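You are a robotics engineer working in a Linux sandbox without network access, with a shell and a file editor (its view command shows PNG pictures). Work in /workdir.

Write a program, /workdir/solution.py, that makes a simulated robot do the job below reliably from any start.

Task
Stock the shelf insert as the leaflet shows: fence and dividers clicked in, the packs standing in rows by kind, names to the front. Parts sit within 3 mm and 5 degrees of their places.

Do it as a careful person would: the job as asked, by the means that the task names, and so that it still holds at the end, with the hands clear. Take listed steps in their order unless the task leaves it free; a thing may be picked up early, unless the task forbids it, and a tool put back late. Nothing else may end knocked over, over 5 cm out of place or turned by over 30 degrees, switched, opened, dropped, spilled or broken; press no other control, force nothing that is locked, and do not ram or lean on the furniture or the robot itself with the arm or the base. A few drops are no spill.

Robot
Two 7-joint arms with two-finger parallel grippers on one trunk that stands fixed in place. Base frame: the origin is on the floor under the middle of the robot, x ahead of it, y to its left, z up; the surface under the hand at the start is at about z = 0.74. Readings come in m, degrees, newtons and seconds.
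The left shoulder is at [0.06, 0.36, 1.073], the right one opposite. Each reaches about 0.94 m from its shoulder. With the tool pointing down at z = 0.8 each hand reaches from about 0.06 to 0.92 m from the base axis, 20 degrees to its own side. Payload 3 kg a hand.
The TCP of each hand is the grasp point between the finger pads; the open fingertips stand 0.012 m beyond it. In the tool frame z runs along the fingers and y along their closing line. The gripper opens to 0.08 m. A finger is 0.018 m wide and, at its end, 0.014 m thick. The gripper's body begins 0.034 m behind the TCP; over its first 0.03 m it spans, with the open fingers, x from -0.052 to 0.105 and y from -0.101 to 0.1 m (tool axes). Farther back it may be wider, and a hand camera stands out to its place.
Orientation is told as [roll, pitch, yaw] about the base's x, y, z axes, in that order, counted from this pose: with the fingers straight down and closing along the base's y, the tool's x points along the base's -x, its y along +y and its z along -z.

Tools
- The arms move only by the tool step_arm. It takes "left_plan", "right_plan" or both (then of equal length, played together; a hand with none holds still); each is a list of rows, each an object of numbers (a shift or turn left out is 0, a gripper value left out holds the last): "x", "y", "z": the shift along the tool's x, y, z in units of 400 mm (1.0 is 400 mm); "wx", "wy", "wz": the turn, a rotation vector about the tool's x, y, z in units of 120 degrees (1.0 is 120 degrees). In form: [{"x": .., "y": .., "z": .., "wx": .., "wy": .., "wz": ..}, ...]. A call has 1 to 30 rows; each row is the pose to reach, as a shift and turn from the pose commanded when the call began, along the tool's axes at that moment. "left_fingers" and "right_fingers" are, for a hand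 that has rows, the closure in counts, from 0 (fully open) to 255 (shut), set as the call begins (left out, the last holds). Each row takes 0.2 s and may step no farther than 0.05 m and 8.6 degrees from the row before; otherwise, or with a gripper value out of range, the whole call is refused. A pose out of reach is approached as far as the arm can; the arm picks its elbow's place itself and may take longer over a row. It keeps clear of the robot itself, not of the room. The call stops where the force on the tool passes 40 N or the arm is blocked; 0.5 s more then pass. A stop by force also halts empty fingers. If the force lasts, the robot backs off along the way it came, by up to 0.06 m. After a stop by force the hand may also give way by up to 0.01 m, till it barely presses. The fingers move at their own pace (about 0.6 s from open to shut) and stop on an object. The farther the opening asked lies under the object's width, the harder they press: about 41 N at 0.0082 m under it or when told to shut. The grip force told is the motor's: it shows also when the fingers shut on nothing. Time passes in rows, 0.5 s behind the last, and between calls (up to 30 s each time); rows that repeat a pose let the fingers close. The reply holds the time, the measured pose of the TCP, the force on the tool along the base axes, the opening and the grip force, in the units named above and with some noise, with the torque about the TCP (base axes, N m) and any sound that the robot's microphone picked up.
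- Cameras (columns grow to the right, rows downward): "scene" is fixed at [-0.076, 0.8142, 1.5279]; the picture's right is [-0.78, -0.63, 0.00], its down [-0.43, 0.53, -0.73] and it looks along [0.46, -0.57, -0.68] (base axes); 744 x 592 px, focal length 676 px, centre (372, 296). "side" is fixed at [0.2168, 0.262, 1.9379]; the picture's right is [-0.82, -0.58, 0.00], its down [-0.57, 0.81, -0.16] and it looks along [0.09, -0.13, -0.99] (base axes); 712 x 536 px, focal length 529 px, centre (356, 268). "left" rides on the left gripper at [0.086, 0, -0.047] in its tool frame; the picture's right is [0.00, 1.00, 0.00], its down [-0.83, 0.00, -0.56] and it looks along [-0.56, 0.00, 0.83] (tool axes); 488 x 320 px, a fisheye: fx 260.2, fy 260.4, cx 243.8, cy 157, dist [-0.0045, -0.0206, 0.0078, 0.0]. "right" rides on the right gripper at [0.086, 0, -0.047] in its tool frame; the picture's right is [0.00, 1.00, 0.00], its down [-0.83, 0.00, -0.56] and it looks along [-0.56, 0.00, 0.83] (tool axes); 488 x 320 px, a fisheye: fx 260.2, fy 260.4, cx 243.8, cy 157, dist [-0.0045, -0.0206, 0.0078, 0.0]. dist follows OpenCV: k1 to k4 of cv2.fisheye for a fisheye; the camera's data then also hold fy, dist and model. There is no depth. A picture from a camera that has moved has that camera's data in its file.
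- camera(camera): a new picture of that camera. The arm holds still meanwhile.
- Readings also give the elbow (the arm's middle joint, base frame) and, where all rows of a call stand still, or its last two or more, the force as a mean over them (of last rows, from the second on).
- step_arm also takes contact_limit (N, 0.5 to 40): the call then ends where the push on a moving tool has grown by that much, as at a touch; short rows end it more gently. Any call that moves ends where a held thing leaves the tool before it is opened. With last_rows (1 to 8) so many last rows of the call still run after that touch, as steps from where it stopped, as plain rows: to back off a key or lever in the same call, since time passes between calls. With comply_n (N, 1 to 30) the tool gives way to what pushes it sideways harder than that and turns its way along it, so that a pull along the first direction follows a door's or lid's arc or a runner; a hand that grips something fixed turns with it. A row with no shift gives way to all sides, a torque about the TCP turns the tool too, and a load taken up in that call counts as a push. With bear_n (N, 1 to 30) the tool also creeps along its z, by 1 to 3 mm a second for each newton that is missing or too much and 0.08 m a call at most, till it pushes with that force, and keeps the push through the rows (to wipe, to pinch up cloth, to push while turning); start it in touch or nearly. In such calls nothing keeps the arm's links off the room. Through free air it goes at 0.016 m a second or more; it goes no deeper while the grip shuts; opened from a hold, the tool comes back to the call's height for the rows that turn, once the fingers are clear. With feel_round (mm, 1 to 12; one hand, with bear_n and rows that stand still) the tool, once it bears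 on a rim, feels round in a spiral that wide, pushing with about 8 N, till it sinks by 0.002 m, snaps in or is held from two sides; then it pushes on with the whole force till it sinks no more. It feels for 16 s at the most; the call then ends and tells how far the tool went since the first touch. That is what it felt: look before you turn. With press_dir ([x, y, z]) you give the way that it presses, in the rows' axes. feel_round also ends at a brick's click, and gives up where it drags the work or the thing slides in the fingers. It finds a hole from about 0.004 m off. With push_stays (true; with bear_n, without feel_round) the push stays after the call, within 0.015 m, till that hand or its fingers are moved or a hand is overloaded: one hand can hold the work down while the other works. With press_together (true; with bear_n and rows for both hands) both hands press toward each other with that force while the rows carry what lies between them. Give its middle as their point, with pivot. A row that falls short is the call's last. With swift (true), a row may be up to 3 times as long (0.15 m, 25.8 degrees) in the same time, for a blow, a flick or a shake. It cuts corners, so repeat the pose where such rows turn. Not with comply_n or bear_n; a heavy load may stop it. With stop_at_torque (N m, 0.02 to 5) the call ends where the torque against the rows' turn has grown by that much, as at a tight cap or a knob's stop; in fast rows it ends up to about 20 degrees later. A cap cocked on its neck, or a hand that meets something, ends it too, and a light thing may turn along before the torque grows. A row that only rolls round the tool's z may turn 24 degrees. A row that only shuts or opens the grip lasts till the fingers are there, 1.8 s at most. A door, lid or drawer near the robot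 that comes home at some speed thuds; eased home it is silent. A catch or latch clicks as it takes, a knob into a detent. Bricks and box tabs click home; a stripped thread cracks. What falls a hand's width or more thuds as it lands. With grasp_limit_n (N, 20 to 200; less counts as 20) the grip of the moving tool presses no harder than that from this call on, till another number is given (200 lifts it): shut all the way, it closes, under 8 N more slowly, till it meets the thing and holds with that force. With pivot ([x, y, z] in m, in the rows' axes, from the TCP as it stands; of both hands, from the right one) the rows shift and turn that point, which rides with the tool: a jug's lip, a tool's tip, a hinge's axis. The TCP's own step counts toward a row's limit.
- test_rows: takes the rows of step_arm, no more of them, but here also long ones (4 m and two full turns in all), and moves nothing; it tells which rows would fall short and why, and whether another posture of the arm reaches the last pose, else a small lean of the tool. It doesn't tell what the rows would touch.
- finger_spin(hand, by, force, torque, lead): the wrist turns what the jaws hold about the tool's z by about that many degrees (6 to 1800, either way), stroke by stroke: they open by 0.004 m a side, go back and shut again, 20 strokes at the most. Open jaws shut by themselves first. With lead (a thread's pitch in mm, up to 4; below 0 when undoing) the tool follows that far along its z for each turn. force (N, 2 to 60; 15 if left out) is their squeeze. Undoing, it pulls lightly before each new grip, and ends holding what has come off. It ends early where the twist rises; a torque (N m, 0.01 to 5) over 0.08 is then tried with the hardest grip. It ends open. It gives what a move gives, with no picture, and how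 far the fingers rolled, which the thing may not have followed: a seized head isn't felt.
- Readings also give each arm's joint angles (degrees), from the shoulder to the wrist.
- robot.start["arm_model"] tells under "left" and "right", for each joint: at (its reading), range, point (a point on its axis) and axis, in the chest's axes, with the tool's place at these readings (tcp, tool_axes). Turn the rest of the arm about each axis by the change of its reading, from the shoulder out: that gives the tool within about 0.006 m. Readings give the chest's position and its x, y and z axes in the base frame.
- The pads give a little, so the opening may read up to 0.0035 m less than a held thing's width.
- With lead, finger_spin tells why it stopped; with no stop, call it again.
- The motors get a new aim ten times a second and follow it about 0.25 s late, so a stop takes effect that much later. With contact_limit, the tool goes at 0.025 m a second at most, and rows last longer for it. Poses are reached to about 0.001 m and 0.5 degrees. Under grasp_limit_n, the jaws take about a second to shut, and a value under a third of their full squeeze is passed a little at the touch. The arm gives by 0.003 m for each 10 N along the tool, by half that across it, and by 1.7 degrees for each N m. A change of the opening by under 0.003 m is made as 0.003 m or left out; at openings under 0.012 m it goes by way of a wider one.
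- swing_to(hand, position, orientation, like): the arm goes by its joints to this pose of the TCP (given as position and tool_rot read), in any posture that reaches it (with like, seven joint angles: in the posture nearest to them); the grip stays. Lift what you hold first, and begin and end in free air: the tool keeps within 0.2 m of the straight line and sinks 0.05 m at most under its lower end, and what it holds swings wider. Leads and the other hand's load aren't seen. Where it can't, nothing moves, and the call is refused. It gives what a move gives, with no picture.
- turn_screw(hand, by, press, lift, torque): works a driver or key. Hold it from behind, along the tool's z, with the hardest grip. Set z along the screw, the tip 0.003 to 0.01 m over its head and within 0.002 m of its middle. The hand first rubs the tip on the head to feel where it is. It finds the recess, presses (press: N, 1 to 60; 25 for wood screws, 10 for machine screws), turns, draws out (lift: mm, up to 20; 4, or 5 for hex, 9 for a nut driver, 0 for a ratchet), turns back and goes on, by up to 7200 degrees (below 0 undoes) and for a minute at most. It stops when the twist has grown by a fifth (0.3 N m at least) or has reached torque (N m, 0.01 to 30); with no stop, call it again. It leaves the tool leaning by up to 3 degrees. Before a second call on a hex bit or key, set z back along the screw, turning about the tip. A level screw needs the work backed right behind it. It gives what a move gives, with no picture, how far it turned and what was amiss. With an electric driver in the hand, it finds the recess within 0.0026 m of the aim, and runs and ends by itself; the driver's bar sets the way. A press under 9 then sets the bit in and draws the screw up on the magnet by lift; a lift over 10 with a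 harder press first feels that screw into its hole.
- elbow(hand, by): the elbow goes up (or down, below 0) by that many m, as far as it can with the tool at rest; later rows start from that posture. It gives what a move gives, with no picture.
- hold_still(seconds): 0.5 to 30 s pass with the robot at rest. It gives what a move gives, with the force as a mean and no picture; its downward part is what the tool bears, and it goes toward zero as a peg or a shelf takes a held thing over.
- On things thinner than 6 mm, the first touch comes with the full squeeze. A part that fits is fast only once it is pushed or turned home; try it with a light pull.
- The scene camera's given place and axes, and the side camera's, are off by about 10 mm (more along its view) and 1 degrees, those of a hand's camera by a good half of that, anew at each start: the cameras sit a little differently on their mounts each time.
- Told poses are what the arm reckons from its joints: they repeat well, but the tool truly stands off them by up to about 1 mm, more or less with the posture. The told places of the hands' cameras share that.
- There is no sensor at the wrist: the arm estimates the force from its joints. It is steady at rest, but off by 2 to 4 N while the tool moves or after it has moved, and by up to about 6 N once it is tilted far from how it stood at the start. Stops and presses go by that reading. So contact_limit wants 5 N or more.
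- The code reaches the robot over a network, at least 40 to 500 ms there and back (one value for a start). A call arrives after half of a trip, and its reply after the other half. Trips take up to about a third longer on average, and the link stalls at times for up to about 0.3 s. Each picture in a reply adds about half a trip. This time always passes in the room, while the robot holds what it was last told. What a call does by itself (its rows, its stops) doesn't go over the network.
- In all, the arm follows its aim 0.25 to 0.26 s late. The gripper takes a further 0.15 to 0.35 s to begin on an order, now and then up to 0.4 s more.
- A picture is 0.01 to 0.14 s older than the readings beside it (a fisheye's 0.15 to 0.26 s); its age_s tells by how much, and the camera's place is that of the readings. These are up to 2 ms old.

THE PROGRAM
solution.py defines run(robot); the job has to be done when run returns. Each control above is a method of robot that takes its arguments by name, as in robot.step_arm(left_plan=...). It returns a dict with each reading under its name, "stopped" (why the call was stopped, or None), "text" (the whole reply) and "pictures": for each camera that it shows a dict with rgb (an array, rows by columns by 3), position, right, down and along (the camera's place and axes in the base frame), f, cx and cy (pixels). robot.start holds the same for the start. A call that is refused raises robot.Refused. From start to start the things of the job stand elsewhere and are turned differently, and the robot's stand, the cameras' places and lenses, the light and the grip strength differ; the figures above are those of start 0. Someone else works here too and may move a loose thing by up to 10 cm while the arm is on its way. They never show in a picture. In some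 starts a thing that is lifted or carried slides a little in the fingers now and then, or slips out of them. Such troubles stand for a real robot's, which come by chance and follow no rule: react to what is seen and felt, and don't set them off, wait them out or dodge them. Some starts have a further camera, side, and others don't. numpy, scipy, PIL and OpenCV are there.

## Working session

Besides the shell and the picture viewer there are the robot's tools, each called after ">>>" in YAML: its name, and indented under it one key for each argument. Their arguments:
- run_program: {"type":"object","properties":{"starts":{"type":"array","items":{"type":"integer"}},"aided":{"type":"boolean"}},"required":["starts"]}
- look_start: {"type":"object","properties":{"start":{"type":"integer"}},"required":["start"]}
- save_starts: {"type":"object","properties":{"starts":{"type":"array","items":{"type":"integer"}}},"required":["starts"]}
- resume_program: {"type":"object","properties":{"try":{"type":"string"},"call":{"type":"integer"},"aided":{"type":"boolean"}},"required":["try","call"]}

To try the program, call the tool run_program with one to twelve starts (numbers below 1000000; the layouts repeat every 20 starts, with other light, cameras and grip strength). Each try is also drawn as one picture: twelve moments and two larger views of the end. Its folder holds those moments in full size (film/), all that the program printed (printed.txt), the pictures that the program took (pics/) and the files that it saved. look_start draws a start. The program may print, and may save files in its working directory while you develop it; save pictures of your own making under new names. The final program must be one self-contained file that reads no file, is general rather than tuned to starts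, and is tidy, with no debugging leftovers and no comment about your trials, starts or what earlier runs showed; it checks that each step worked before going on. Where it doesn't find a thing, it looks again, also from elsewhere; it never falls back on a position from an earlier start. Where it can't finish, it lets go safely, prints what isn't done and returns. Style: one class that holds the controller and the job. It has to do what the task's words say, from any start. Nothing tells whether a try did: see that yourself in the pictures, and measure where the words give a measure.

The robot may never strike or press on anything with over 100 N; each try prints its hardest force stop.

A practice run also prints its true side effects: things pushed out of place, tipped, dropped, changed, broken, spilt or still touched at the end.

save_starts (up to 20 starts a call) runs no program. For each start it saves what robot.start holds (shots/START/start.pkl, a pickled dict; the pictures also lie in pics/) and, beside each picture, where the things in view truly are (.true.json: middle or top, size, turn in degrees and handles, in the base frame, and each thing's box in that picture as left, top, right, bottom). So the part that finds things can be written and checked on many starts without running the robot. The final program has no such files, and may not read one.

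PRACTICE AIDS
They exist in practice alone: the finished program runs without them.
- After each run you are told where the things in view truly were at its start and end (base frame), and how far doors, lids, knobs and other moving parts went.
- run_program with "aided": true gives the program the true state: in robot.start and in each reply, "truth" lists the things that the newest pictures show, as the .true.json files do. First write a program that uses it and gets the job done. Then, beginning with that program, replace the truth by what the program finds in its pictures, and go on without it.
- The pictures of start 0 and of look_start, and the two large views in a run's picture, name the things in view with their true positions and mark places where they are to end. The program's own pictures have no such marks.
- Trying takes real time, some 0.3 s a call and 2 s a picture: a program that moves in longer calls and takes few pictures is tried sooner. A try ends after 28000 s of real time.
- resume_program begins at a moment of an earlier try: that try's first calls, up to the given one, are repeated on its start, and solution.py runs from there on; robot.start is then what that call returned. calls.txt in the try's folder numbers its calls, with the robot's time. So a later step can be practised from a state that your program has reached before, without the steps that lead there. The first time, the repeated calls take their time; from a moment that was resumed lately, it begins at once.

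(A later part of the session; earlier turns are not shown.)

```bash
cd /workdir; grep "DRAG\|PUT\|TROUB\|Error" runs/013_start1/log.txt | cut -c1-150; for r in 4 11; do grep -v "^anchor\|^ guess" runs/013_start$r/log.txt | cut -c1-170 | head -50; done
```

```text
PUT day (0.4 0.95 0.9 0.28 1.06) [0.0007 0.1043] err[-0.7 0.3 0.5 -0.1] TRUE[0.9 -1 -0.5 -90 0]
DRAG day 5 (0.006 0 0) z 1 (-1.4 0 -0.2) (-1.1 2.1 0.1) midtilt 0 moved [1 -0 0] 0 0 (0.535 0 0.761)
DRAG day 5 (-0.006 0 0) z 0.9 (-1.1 1.2 -0.2) (-1.9 0.6 -1.4) midtilt 0 moved [-3 -1 0] 0 0 (0.535 0 0.761)
DRAG day 5 (0 0.005 0) z 0.9 (0 -1 -0.1) (-0.3 -1.8 -0.9) midtilt 0 moved [0 1 0] 0 0 (0.535 0 0.761)
DRAG day 5 (0 -0.005 0) z 0.9 (-0.9 0.9 -0.3) (0 0.5 2.4) midtilt 3 moved [-0 -1 0] 0 0 (0.534 0 0.761)
DRAG day 5 (0 0 6) z 1 (-1.9 -0.3 -1.2) (-0.9 -0.8 -2.1) midtilt 0 moved [1 -0 0] 1 0 (0.534 0 0.761)
DRAG day 5 (0 0 -6) z 0.9 (-2.5 -1.4 -1.6) (-2.2 -1 -1.2) midtilt 0 moved [0 0 0] 0 0 (0.534 0 0.761)
DRAG day 9 (0.006 0 0) z 1.1 (-0.2 -0.2 -0.7) (-1.5 1.4 -3.2) midtilt 0 moved [1 -0 0] 1 0 (0.535 0 0.761)
DRAG day 9 (-0.006 0 0) z 1 (-2.6 -1.5 0.4) (-0.7 -1.7 0.1) midtilt 0 moved [-2 0.1 0] 0 0 (0.535 0 0.761)
DRAG day 9 (0 0.005 0) z 0.8 (-2.1 -0.1 -1.5) (-2.1 -1.1 0.7) midtilt 0 moved [0 0 0] 0 0 (0.535 0 0.761)
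DRAG day 9 (0 -0.005 0) z 1 (-1.9 -0.5 -1.9) (0.5 -0.2 0.4) midtilt 2 moved [0 0 0] 0 0 (0.535 0 0.761)
DRAG day 9 (0 0 6) z 1.1 (-4.2 -1.9 -1.1) (-2.7 -2.8 -1.4) midtilt 0 moved [1 -0 0] 0 0 (0.535 0 0.761)
DRAG day 9 (0 0 -6) z 1 (-2.2 0 -1.5) (-1.1 -2.1 -1.2) midtilt 0 moved [0 0 0] 0 0 (0.535 0 0.761)
PUT night (0.52 0.78 0.41 0.38 0.91) [0.0022 1.301] err[1.2 1.2 0.5 1.2] TRUE[-1.1 1 -0.5 -90 0]
DRAG night 5 (0.006 0 0) z 1 (-1.2 0.1 0.1) (-0.4 -0.1 -0.5) midtilt 0 moved [0 0 0] 0 0 (0.535 0 0.761)
DRAG night 5 (-0.006 0 0) z 1.2 (-0.1 -0.1 -2.4) (-0.7 -0.8 -2.4) midtilt 0 moved [-1 0 0] 1 0 (0.535 0 0.761)
DRAG night 5 (0 0.005 0) z 1.1 (-1.7 -0.6 -2.2) (-4 -1.6 -2.8) midtilt 0 moved [0 0 0] 0 0 (0.535 0 0.761)
DRAG night 5 (0 -0.005 0) z 1 (-1.3 -1.2 -0.1) (-1.5 -1 -1.1) midtilt 0 moved [-0 -1 0] -1 0 (0.535 0 0.761)
DRAG night 5 (0 0 6) z 1 (-2.4 -0.4 0.4) (-3.6 -0.3 -1.9) midtilt 0 moved [1 1 0] 1 0 (0.535 0 0.761)
DRAG night 5 (0 0 -6) z 1.1 (-1.5 -2.3 -2.5) (-0.8 -1.4 -0.8) midtilt 0 moved [0 0 0] 0 0 (0.535 0 0.761)
DRAG night 9 (0.006 0 0) z 1.1 (-1.6 0.3 -0.7) (-1.8 1.3 -0.9) midtilt 0 moved [0 0 0] 0 0 (0.535 0 0.761)
DRAG night 9 (-0.006 0 0) z 1 (-0.8 0.2 -2) (-0.6 -1.9 -2.3) midtilt 0 moved [0 0 0] 0 0 (0.535 0 0.761)
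DRAG night 9 (0 0.005 0) z 1.2 (-2.2 -0.1 -1.4) (-2.3 -0.5 -0.2) midtilt 0 moved [0 1 0] -1 0 (0.535 0 0.761)
DRAG night 9 (0 -0.005 0) z 1.1 (-2.9 0.7 -1.4) (-1.3 0.6 -3) midtilt 0 moved [0 0 0] 0 0 (0.535 0 0.761)
DRAG night 9 (0 0 6) z 1.1 (-1 -1.7 -0.7) (-1.9 -0.6 0.3) midtilt 0 moved [0 0 0] 1 0 (0.535 0 0.761)
DRAG night 9 (0 0 -6) z 0.9 (-1.9 -0.7 1.9) (-1 -1.3 -0.7) midtilt 0 moved [1 -0 0] 0 0 (0.535 0 0.761)
PUT liner (0.89 0.9 0.65 0.39 0.88) [0.0008 0.2936] err[0.1 -0.4 0 -0.8] TRUE[0.5 0 0 -89 0]
DRAG liner 5 (0.006 0 0) z -0 (1.5 -0.1 1) (1.7 2 -1) midtilt 0 moved [2 -0 0] 0 0 (0.535 0 0.761)
DRAG liner 5 (-0.006 0 0) z 0.1 (1.3 1.7 1.3) (0.2 0.1 -1.3) midtilt 0 moved [-1 -1 0] 0 0 (0.535 0 0.761)
DRAG liner 5 (0 0.005 0) z -0.1 (1.2 1 1) (-0.3 0.6 -1) midtilt 0 moved [0 1 0] 0 0 (0.535 0 0.761)
DRAG liner 5 (0 -0.005 0) z 0.1 (-1.2 2.2 -0.1) (3 0.8 0.2) midtilt 1 moved [-0.1 -3 0] 0 0 (0.535 0 0.761)
DRAG liner 5 (0 0 6) z -0.2 (0.8 -0.1 1.2) (-0.1 0.1 -1.1) midtilt 0 moved [0 1 0] 0 0 (0.535 0 0.761)
DRAG liner 5 (0 0 -6) z -0 (-0.6 0.5 2.4) (1 0.7 0.9) midtilt 0 moved [0 0 0] -1 0 (0.535 0 0.761)
DRAG liner 9 (0.006 0 0) z -0.2 (-0.6 0.9 0.7) (0.1 2.4 1.3) midtilt 0 moved [5 -0 0] 0 0 (0.535 0 0.761)
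DRAG liner 9 (-0.006 0 0) z -0.1 (1.1 0.1 0.7) (3.3 -1 1.4) midtilt 0 moved [-5 0 0] 1 0 (0.535 0 0.761)
DRAG liner 9 (0 0.005 0) z 0.1 (0.1 1 2.1) (-0.2 -1 1.2) midtilt 0 moved [-1 1 0] 0 0 (0.535 0 0.761)
DRAG liner 9 (0 -0.005 0) z 0.1 (0.3 3.1 3.5) (1.7 1.2 2.1) midtilt 0 moved [0.9 -3 0] 0 0 (0.535 0 0.761)
DRAG liner 9 (0 0 6) z -0.1 (0.2 0.4 2.8) (1.5 -0.3 0) midtilt 0 moved [0 0 0] 0 0 (0.535 0 0.761)
DRAG liner 9 (0 0 -6) z -0.3 (-0.2 1.4 0) (0.6 0.7 0.2) midtilt 0 moved [0 1 0] 0 0 (0.535 0 0.761)
/workdir/runs/013_start4
calibrated (0.9392 0.9215) err[0.2 0.4 0 -0]
===== day (0 90) 102 pic 30
examine day (0.82 0.86 0.69 0.48 0.75) 0.1105 err[-0.6 -0.3 0.5 -1]
plan right 4.55 0 1 [0.038 0 0.026] [-0.46 -0.2 -0.87] [0.401 -0.663 0.824] [0.87 0 -0.5]
hover (0.87 0.9 0.75 0.86 1.04) err[-0.2 -0.1 0.5 -0.3]
w 0.0346
held err[-0.3 -0.5 0.6 66.5]tilt90
GONE day [0.427 -0.663 0.786] (0.34 0.75 0 0.43 0.42)
PUT day (0.34 0.75 0 0.43 0.42) [0 0] err[3.5 -23.4 28.5 -71]tilt90 TRUE[-3.6 23.4 -28.5 71 90]
TROUBLE RuntimeError: lost 148.4 pic 36
===== liner (0 90) 163.1 pic 39
examine liner (0.86 0.88 1 0.39 0.82) 0.07777 err[0.3 1 0 0.5]
plan left 3.83 10 1 [-0.013 0 0.022] [0.35 -0.36 -0.87] [0.536 0.538 0.8] [0.43 0.75 -0.5]
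hover (0.9 0.92 0.89 0.73 0.95) err[0.6 0.6 0 0.7]
w 0.0435
held err[-0.6 -0.6 -0.3 -59.2]tilt90
PUT liner (0.87 0.97 0.88 0.34 1.08) [0.0014 0.1301] err[1 0.9 0 106]tilt90 TRUE[-0.4 0.4 0 150 90]
===== liner (90 0) 206.3 pic 45
examine liner (0.92 0.94 0.97 0.35 0.98) 0.08033 err[-0.3 -0.1 0 106]tilt90
examine liner (0.9 0.92 0.95 0.71 0.94) 0.1264 err[-0.1 0.1 0 106]tilt90
plan left 3.89 1 2 [-0.027 -0.015 0] [0.43 -0.25 -0.87] [0.54 0.477 0.778] [0.87 0 -0.5]
hover (0.9 0.93 0.9 1.22 0.93) err[0.3 -0 0 106]tilt90
w 0.0662
Traceback (most recent call last):
  File "solution.py", line 1290, in run
    try: (experiment(s) if 'experiment' in globals() else s.run())
          ~~~~~~~~~~^^^
  File "solution.py", line 1330, in experiment
    elif y<-.02: exp_turn(s,('day','liner'))
                 ~~~~~~~~^^^^^^^^^^^^^^^^^^^
  File "solution.py", line 1323, in exp_turn
    s.pick(t,plan,[v for v in views if v.hand==plan.hand]); s.log('w',t.width); s.put(plan)
                                                                                ~~~~~^^^^^^
  File "solution.py", line 1124, in put
    self.drive(hand, stations[:-1] or stations, 0.03)
    ~~~~~~~~~~^^^^^^^^^^^^^^^^^^^^^^^^^^^^^^^^^^^^^^^
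  File "solution.py", line 683, in drive
    self.note(self.robot.step_arm(**self.rows(hand, poses[first:first + 30]), **options))
              ~~~~~~~~~~~~~~~~~~~^^^^^^^^^^^^^^^^^^^^^^^^^^^^^^^^^^^^^^^^^^^^^^^^^^^^^^^
  File "solution.py", line 1243, in g
    rep=f(**k)
Refused: row 1 steps farther than a row can; nothing moved

end 233.9 49 20.5
/workdir/runs/013_start11
calibrated (0.8624 0.8916) err[0.1 -1.4 0 -0.1]
===== night (0 90) 116.5 pic 30
examine night (0.84 0.89 0.53 0.31 0.6) 0.183 err[-1.3 -0.6 0.5 1.3]
plan right 3.95 8 1 [0.016 0 0.027] [0.39 0.31 -0.87] [0.503 -0.59 0.8] [0.43 -0.75 -0.5]
hover (0.73 0.8 0.44 0.62 0.7) err[-0.6 0.1 0.5 1.3]
w 0.0567
held err[-1.9 0.6 0 28.7]tilt90
PUT night (0.6 0.85 0.39 0.31 0.84) [0.0103 3.141] err[-4.7 -2 -3 88.6]tilt90 TRUE[-4.8 -4.4 3 -152 90]
===== night (90 0) 172.1 pic 36
examine night (0.55 0.74 0.35 0.36 0.69) 0.06254 err[0.5 1.3 -3 88.6]tilt90
examine night (0.54 0.73 0.38 0.71 0.64) 0.09459 err[0.3 1.1 -3 88.6]tilt90
plan right 3.74 1 2 [0.032 -0.018 0] [0.45 0.21 -0.87] [0.501 -0.586 0.786] [0.43 -0.75 -0.5]
hover (0.55 0.72 0.33 1.25 0.67) err[0.9 1.8 -3 88.6]tilt90
w 0.0786
held err[0.2 -1.3 -1.9 -0.1]tilt90
TROUBLE RuntimeError: something is in the way of the night 211 pic 41
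STILL HELD
Traceback (most recent call last):
  File "solution.py", line 1323, in exp_turn
    s.pick(t,plan,[v for v in views if v.hand==plan.hand]); s.log('w',t.width); s.put(plan)
                                                                                ~~~~~^^^^^^
  File "solution.py", line 1133, in put
    raise RuntimeError(f'something is in the way of the {thing.kind}')
RuntimeError: something is in the way of the night

During handling of the above exception, another exception occurred:

Traceback (most recent call last):
  File "solution.py", line 1290, in run
    try: (experiment(s) if 'experiment' in globals() else s.run())
          ~~~~~~~~~~^^^
  File "solution.py", line 1331, in experiment
    else: exp_turn(s,('night','divider'))
          ~~~~~~~~^^^^^^^^^^^^^^^^^^^^^^^
  File "solution.py", line 1326, in exp_turn
    s.recover(); s.find_all(); break
    ~~~~~~~~~^^
  File "solution.py", line 1287, in recover
    s.log('TROUBLE',traceback.format_exc().strip().split('\n')[-1],s.reading['time'],'pic',s.n); super().recover()
                                                                                                 ~~~~~~~~~~~~~~~^^
  File "solution.py", line 1154, in recover
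    raise SystemExit
SystemExit

end 211 41 16.13
```

```bash
cd /workdir && ls && wc -l src/* dbg.py xa.py && cat src/a_head.py src/b_geom.py
```

```text
base.py
cal1.py
dbg.py
dev.py
ex1.py
ex2.py
ex3.py
ex4.py
ex5.py
ex6.py
faces.py
fitins.py
kin.py
lay.pkl
lay.py
lay2.py
leaf.py
leaf2.py
leaf3.py
mk.sh
mont.py
ortho.py
pics
rp.py
runs
shots
solution.py
src
start0
t1.py
t2.py
t3.py
t4.py
t5.py
t6.py
t7.py
t8.py
tab.py
tp.py
v
vis0.py
xa.py
  129 src/a_head.py
  174 src/b_geom.py
  304 src/c_see.py
  201 src/d_arm.py
  214 src/e_plan.py
  205 src/f_job.py
   65 dbg.py
   39 xa.py
 1331 total
"""Stock the shelf insert: click in the fence and the dividers, then stand the packs in their lanes.

Every thing is described once, as coloured boxes with a print.  That description serves to find the
things in the hand cameras' pictures, to measure their poses and to keep the hands clear of them.
A pose is a 4 x 4 matrix.  A thing's x runs along its length, its front looks along -y, its z is up.
"""
from itertools import islice, product
from types import SimpleNamespace

import cv2
import numpy as np
from scipy import ndimage
from scipy.spatial import ConvexHull, cKDTree
from scipy.spatial.transform import Rotation

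TABLE_Z = 0.74
SIDES = {'left': 1, 'right': -1}
SHOULDER = np.array((0.06, 0.36, 1.073))
PARKED_JOINTS = (-20, -30, 0, 125, 0, 80, -20)
DOWN = np.diag((-1.0, 1.0, -1.0, 1.0))  # the tool with its fingers straight down
TIP = 0.012  # how far the fingertips stand beyond the TCP
CAMERA_AT, CAMERA_TILT = (0.086, 0, -0.047), 34.2
SAFE_Z = TABLE_Z + 0.09  # nothing that stands on the table, but the leaflet, is as high

# Pictures for the first survey: the point looked at (y toward the hand's side), distance, tilt and yaw.
SURVEY = [((0.5, 0.55), 0.42, 25, 80), ((0.5, 0.33), 0.42, 25, 80), ((0.45, 0.45), 0.42, 15, 0),
          ((0.68, 0.3), 0.44, 28, 0), ((0.5, 0.5), 0.42, 15, -90), ((0.5, 0.25), 0.42, 15, -90),
          ((0.55, 0), 0.42, 15, -90), ((0.5, 0), 0.42, 20, 0)]
# Pictures of the insert that calibrate a hand's camera: distance, tilt and yaw.
ORBIT = [(0.3, 20, 45), (0.26, 45, 0), (0.3, 5, 0), (0.25, 34, -45), (0.26, 34, -90), (0.3, 10, -90), (0.28, 45, -135)]

STEPS = ('fence', 'divider', 'day', 'night', 'liner')
COUNTS = {'insert': 1, 'leaflet': 1, 'fence': 1, 'liner': 4, 'night': 3, 'day': 5, 'divider': 2}

# Colours as lit from above.  'any' stands for what cannot be foretold.
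COLOURS = {
    'table': (130, 99, 69), 'white': (210, 208, 202), 'teal': (86, 128, 132), 'slate': (64, 70, 80),
    'orange': (212, 132, 94), 'maroon': (102, 59, 64), 'lilac': (172, 157, 188), 'indigo': (80, 66, 116),
    'red': (138, 50, 42), 'any': (1, 255, 1),
}
ANY = len(COLOURS) - 1
FADED = 0.6  # how far the colour around a print passes for the print's own, as in glare or from afar

TONE_WEIGHTS = (1, 1, 0.4)
EDGE_SHARES = {'day': 0.42, 'night': 0.33}  # soft packs keep less closely to their model's edges

FLOOR, GROOVE, BLADE = 0.014, 0.008, 0.004  # heights of the insert's floor and grooves, thickness of fence and dividers
HOVER = 0.05  # how far back from a grip the hand takes its last look
RELEASE = 0.006  # how much wider than a thing the fingers open to let it go
# Shifts, along and across, that are tried in turn when a fence or divider does not go into its groove.
SEARCH = [(0, 0), (0.0015, 0), (-0.0015, 0), (0, 0.0015), (0, -0.0015), (0.003, 0), (-0.003, 0)]

# The lanes: offset along the insert's x and distance from pack to pack.
LANES = {'day': (-0.114, 0.0411), 'night': (0, 0.0672), 'liner': (0.114, 0.0512)}

# How freely a thing may move along its own x, y, z and about them.
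LEVEL = np.array((1, 1, 0, 0, 0, 1))
HELD = {1: np.array((1, 0.03, 1, 0.02, 1, 0.02)), 2: np.array((1, 1, 0.03, 0.02, 0.02, 1))}  # by the axis gripped
FREE = np.ones(6)
STEADY = np.array((0.05, 0.05, 0, 0, 0, 0.008))

# Boxes of each kind of thing: colour, (x from, to, y from, to, z from, to) and bevel, in mm.
SHAPES = {
    'insert': [('white', (-173, 173, -124.5, 124.5, 0, 8), 0), ('white', (-173, 173, -124.5, -101.5, 0, 14), 0),
               ('white', (-173, 173, 120.5, 124.5, 0, 42), 0), ('white', (-173, -169, -101.5, 124.5, 0, 30), 0),
               ('white', (169, 173, -101.5, 124.5, 0, 30), 0), ('white', (-169, -66.5, -82.5, 121, 0, 14), 0),
               ('white', (-48, 48, -82.5, 121, 0, 14), 0), ('white', (66.5, 169, -82.5, 121, 0, 14), 0)],
    'leaflet': [('white', (-210, 210, -1, 1, -153, 153), 0)],
    'fence': [('red', (-168, 168, -2, 2, -18, 18), 0), ('red', (-168, 168, -8, 8, -18, -12), 0)],
    'divider': [('slate', (-100.5, 100.5, -2, 2, -26, 26), 0), ('slate', (-100.5, 100.5, -8, 8, -26, -20), 0)],
    'day': [('white', (-45.5, 45.5, -17, 17, -39.5, 39.5), (4, 3, 2))],
    'night': [('orange', (-44, 44, -27.5, 27.5, -39.5, 39.5), (4, 3, 2))],
    'liner': [('lilac', (-47, 47, -22.5, 22.5, -34, 34), 0)],
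    'finger': [('any', (-11, 11, -1, 16, -8, 13), 0), ('any', (-12, 12, 4, 28, -40, -6), 0)],
}

# The room that a finger, from its pad, and the rest of the hand take up: boxes in the tool's axes, in mm.
FINGER = [(-9, 9, 0, 14, -6, 12), (-11, 11, 2, 26, -34, -6)]
BODY = [((-52, 105, -101, 101, -110, -34), 9), ((-65, 65, -65, 65, -300, -110), 16)]

# A face's outward normal and the two directions, right and up, in which its print is given.
FACES = {'top': ((0, 0, 1), (1, 0, 0), (0, 1, 0)), 'bottom': ((0, 0, -1), (1, 0, 0), (0, -1, 0)),
         'front': ((0, -1, 0), (1, 0, 0), (0, 0, 1)), 'back': ((0, 1, 0), (-1, 0, 0), (0, 0, 1)),
         'left': ((-1, 0, 0), (0, -1, 0), (0, 0, 1)), 'right': ((1, 0, 0), (0, 1, 0), (0, 0, 1))}

# Outlines of the letters, each of height 1: x0, y0, x1, y1, ...; a second outline is a hole.
LETTERS = {
    'D': [(0, 0, .32, 0, .45, .06, .5, .2, .5, .8, .45, .94, .32, 1, 0, 1), (.2, .18, .3, .18, .3, .82, .2, .82)],
    'A': [(0, 0, .2, 0, .22, .24, .33, .24, .35, 0, .55, 0, .45, 1, .1, 1)],
    'Y': [(.16, 0, .36, 0, .36, .38, .52, 1, .33, 1, .26, .7, .19, 1, 0, 1, .16, .38)],
    'N': [(0, 0, .5, 0, .5, 1, 0, 1)],
    'I': [(0, 0, .19, 0, .19, 1, 0, 1)],
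    'G': [(.1, 0, .5, 0, .5, .88, .38, 1, .12, 1, 0, .85, 0, .12)],
    'H': [(0, 0, .19, 0, .19, .43, .31, .43, .31, 0, .5, 0, .5, 1, .31, 1, .31, .6, .19, .6, .19, 1, 0, 1)],
    'T': [(.13, 0, .32, 0, .32, .82, .45, .82, .45, 1, 0, 1, 0, .82, .13, .82)],
}

# Prints, in mm: face, colour and an outline, a rectangle (left, bottom, right, top) or a word with its rectangle.
PRINTS = {
    'insert': [('top', 'teal', (-158.8, -122.5, -69.2, -104.5)), ('top', 'orange', (-44.8, -122.5, 44.8, -104.5)),
               ('top', 'indigo', (69.2, -122.5, 158.8, -104.5))],
    'day': [('top', 'teal', (-60, -20, -35, -20, -16.7, 20, -60, 20)), ('top', 'teal', (-9.8, -10, 23.3, 10.8), 'DAY'),
            ('front', 'teal', (-60, -45, -34, -45, -16, 45, -60, 45)), ('front', 'teal', (-11.3, 7.5, 27.6, 32), 'DAY')],
    'night': [('top', 'white', (-18.5, -1.8, 18.5, 14), 'NIGHT'), ('front', 'white', (-25, -2.4, 25.5, 19.5), 'NIGHT'),
              ('top', 'maroon', (-50, -35, 50, -35, 50, -8, 39, -11, 30, -12, 20, -10.5, 8, -7, 0, -6.2, -8, -7,
                                 -20, -10.5, -30, -12, -39, -11, -50, -8)),
              ('front', 'maroon', (-50, -45, 50, -45, 50, -12, 39, -14.5, 30, -16, 20, -14.3, 8, -10, 0, -8.7, -8, -10,
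                                   -20, -14.3, -30, -16, -39, -14.5, -50, -12)),
              ('left', 'maroon', (-35, -45, 35, -12)), ('right', 'maroon', (-35, -45, 35, -12))],
    'liner': [('top', 'indigo', (-50, -9, 50, 9)), ('front', 'indigo', (-50, -40, 50, -6.8)),
              ('left', 'indigo', (-30, -40, 30, -6.8)), ('right', 'indigo', (-30, -40, 30, -6.8))],
}


class Stocker:
    """The controller of the two arms and the job."""


    def __init__(self, robot):
        self.robot, self.reading, self.heard = robot, robot.start, ''
        self.random = np.random.default_rng(0)
        self.palette = np.float32(list(COLOURS.values()))
        self.models = {kind: self.build_model(boxes, PRINTS.get(kind, ()), -30 * (kind == 'leaflet'))
                       for kind, boxes in SHAPES.items()}
        self.finger_skin = np.vstack([self.skin(box, 4) for box in FINGER])
        self.body_skin = np.vstack([self.skin(box, spacing) for box, spacing in BODY])
        self.mount, self.balance = {hand: np.eye(4) for hand in SIDES}, {}
        self.table, self.things, self.last_seen = None, [], np.array((0.5, 0, TABLE_Z))
        self.held, self.parked = None, set()
    # ------------------------------------------------------------------ geometry

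    @staticmethod
    def pose(at=(0, 0, 0), turn=(0, 0, 0)):
        """The pose at a point, turned by so many degrees about x, then y, then z."""
        out = np.eye(4)
        out[:3, :3] = Rotation.from_euler('xyz', turn, degrees=True).as_matrix()
        out[:3, 3] = at
        return out

    @staticmethod
    def nudged(pose, step):
        """The pose shifted by step[:3] and turned about its origin by the rotation vector step[3:]."""
        out = pose.copy()
        out[:3, :3] = cv2.Rodrigues(np.array(step[3:], float))[0] @ pose[:3, :3]
        out[:3, 3] += step[:3]
        return out

    @staticmethod
    def between(start, end):
        """The step that nudges one pose into another."""
        return np.r_[end[:3, 3] - start[:3, 3], Rotation.from_matrix(end[:3, :3] @ start[:3, :3].T).as_rotvec()]

    @staticmethod
    def apply(pose, points):
        return points @ pose[:3, :3].T + pose[:3, 3]

    @staticmethod
    def unit(vectors):
        return vectors / (np.linalg.norm(vectors, axis=-1, keepdims=True) + 1e-12)

    @staticmethod
    def outlines(numbers, word=None):
        """The outlines of one entry of PRINTS, each with whether it is a hole."""
        points = np.reshape(numbers, (-1, 2)) / 1000
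        if len(points) > 2:
            return [(points, False)]
        low, high = points
        if word is None:
            return [(np.array([low, (high[0], low[1]), high, (low[0], high[1])]), False)]
        out, width = [], 0
        for letter in word:
            shapes = [np.reshape(shape, (-1, 2)) + (width, 0) for shape in LETTERS[letter]]
            out += [(shape, index > 0) for index, shape in enumerate(shapes)]
            width = shapes[0][:, 0].max() + (0.01 if letter == 'A' else 0.07)
        return [(low + shape / (width - 0.07, 1) * (high - low), hole) for shape, hole in out]

    def build_model(self, boxes, prints=(), lean=0):
        """Planes, print maps, edge points and coloured surface points of a thing."""
        names = list(COLOURS)
        model = SimpleNamespace(parts=[], prints={}, base=names.index(boxes[0][0]))
        segments, corners = [], []
        for colour, box, bevel in boxes:
            points = np.array(list(product(*np.reshape(box, (3, 2))))) / 1000
            inward = -np.sign(points - points.mean(0)) * bevel / 1000
            points = np.unique(np.vstack([points + inward * (1 - axis) for axis in np.eye(3)]), axis=0)
            points = self.apply(self.pose(turn=(lean, 0, 0)), points)
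            hull = ConvexHull(points)
            model.parts.append((np.unique(hull.equations.round(7) + 0.0, axis=0), names.index(colour)))
            corners.append(points)
            for one, others in enumerate(hull.neighbors):
                segments += [points[np.intersect1d(hull.simplices[one], hull.simplices[other])] for other in others
                             if other > one and not np.allclose(hull.equations[one], hull.equations[other])]
        model.corners = np.vstack(corners)
        model.low, model.high = model.corners.min(0), model.corners.max(0)
        model.radius = np.linalg.norm(model.corners, axis=1).max()
        spacing = max(0.003, model.radius / 30)

        def along(pairs):
            spans = [(a, b, int(np.linalg.norm(b - a) / spacing + 0.6)) for a, b in pairs]
            return np.array([np.r_[a + (b - a) * (i + 0.5) / n, self.unit(b - a)] for a, b, n in spans for i in range(n)])

        edges = [along(segments)]
        for face, colour, *outline in prints:
            normal, right, up = np.array(FACES[face], float)
            sheet = model.prints.setdefault(face, np.full((720, 720), 255, np.uint8))
            for shape, hole in self.outlines(*outline):
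                cv2.fillPoly(sheet, [np.int32((shape * 2000 + 360) * 16)], 255 if hole else names.index(colour), shift=4)
                ring = shape @ (right, up) + normal
                rim = along(zip(ring, np.roll(ring, 1, 0)))
                depth, facing, _ = self.hit(model, rim[:, :3], np.tile(-normal, (len(rim), 1)))
                rim[:, :3] -= normal * np.minimum(depth, 2)[:, None]
                edges.append(rim[facing @ normal > 0.9])
        model.edges = np.vstack(edges)

        surface = []
        cell = max(0.004, np.sqrt(np.prod(np.sort(model.high - model.low)[1:]) / 400))
        for normal, right, up in np.array(list(FACES.values()), float):
            ticks = []
            for axis in right, up:
                first, last = sorted((model.low @ axis, model.high @ axis))
                count = int((last - first) / cell) | 1
                ticks.append(first + (last - first) * (np.arange(count) + 0.5) / count)
            origins = np.array(list(product(*ticks))) @ (right, up) + normal
            depth, facing, colour = self.hit(model, origins, np.tile(-normal, (len(origins), 1)))
            met = np.isfinite(depth)
            surface.append(np.c_[origins[met] - normal * depth[met, None], facing[met], colour[met]])
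        surface = self.random.permutation(np.vstack(surface))
        model.points, model.normals, model.tints = surface[:, :3], surface[:, 3:6], surface[:, 6].astype(int)
        return model

    @staticmethod
    def hit(model, origin, rays):
        """Where rays, given in a model's own axes, meet it: distance, surface normal and colour."""
        depth, normal, colour = np.full(len(rays), np.inf), np.zeros((len(rays), 3)), np.zeros(len(rays), int)
        for planes, tint in model.parts:
            slope = rays @ planes[:, :3].T + 1e-12
            reach = -(origin @ planes[:, :3].T + planes[:, 3]) / slope
            entries = np.where(slope < 0, reach, -np.inf)
            enter = entries.max(1)
            nearer = (enter < np.where(slope > 0, reach, np.inf).min(1)) & (enter > 0) & (enter < depth)
            depth[nearer], normal[nearer], colour[nearer] = enter[nearer], planes[entries[nearer].argmax(1), :3], tint
        for face, sheet in model.prints.items():
            outward, right, up = FACES[face]
            on = np.flatnonzero(normal @ outward > 0.7)
            spots = np.broadcast_to(origin, rays.shape)[on] + rays[on] * depth[on, None]
            ink = sheet[np.int32(spots @ up * 2000 + 360.5), np.int32(spots @ right * 2000 + 360.5)]
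            colour[on[ink < 255]] = ink[ink < 255]
        return depth, normal, colour

    def trace(self, eye, rays, things):
        """What rays from a point meet first: distance, index of the thing (-1: the table), upward facing and colour."""
        depth = (eye[2] - TABLE_Z) / np.maximum(-rays[:, 2], 1e-3)
        which, upward, colour = np.full(len(rays), -1), np.ones(len(rays)), np.zeros(len(rays), int)
        for index, thing in enumerate(things):
            offset, axes = thing.pose[:3, 3] - eye, thing.pose[:3, :3]
            gap = offset @ offset - thing.model.radius ** 2
            near = np.flatnonzero(rays @ offset > (np.sqrt(gap) if gap > 0 else -np.inf))
            if len(near):
                distance, normal, tint = self.hit(thing.model, -offset @ axes, rays[near] @ axes)
                first = distance < depth[near]
                near = near[first]
                depth[near], which[near], colour[near] = distance[first], index, tint[first]
                upward[near] = normal[first] @ axes[2]
        return depth, which, upward, colour

    def clearance(self, points, things):
        """How far each point stays from the table and from the things."""
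        gap = points[:, 2] - TABLE_Z
        for thing in things:
            local = (points - thing.pose[:3, 3]) @ thing.pose[:3, :3]
            near = np.flatnonzero(((local > thing.model.low - 0.04) & (local < thing.model.high + 0.04)).all(1))
            for planes, _ in thing.model.parts:
                gap[near] = np.minimum(gap[near], (local[near] @ planes[:, :3].T + planes[:, 3]).max(1))
        return gap

    # ------------------------------------------------------------------ cameras

    def camera(self, view):
        """The pose from which a view was taken, with the measured error of the camera's mount."""
        return view.told @ self.mount[view.hand]

    @staticmethod
    def project(lens, points):
        """Pixels of points given in the axes of a fisheye camera."""
        radius = np.hypot(points[..., 0], points[..., 1]) + 1e-9
        angle = np.minimum(np.arctan2(radius, points[..., 2]), 1.4)
        k, square = lens['dist'], angle * angle
        scale = angle * (1 + square * (k[0] + square * (k[1] + square * (k[2] + square * k[3])))) / radius
        return np.stack([points[..., 0] * scale * lens['f'] + lens['cx'],
                         points[..., 1] * scale * lens['fy'] + lens['cy']], -1)

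    def pixels(self, view, points):
        return self.project(view.lens, self.apply(np.linalg.inv(self.camera(view)), points))

    def rays(self, view, pixels):
        """Directions, in the base frame, in which pixels look."""
        lens, k = view.lens, view.lens['dist']
        flat = (pixels - (lens['cx'], lens['cy'])) / (lens['f'], lens['fy'])
        angle = radius = np.linalg.norm(flat, axis=1)
        for _ in range(4):
            angle = radius / np.polyval([*k[::-1], 1], angle * angle)
        return np.c_[self.unit(flat) * np.sin(angle)[:, None], np.cos(angle)] @ self.camera(view)[:3, :3].T
```

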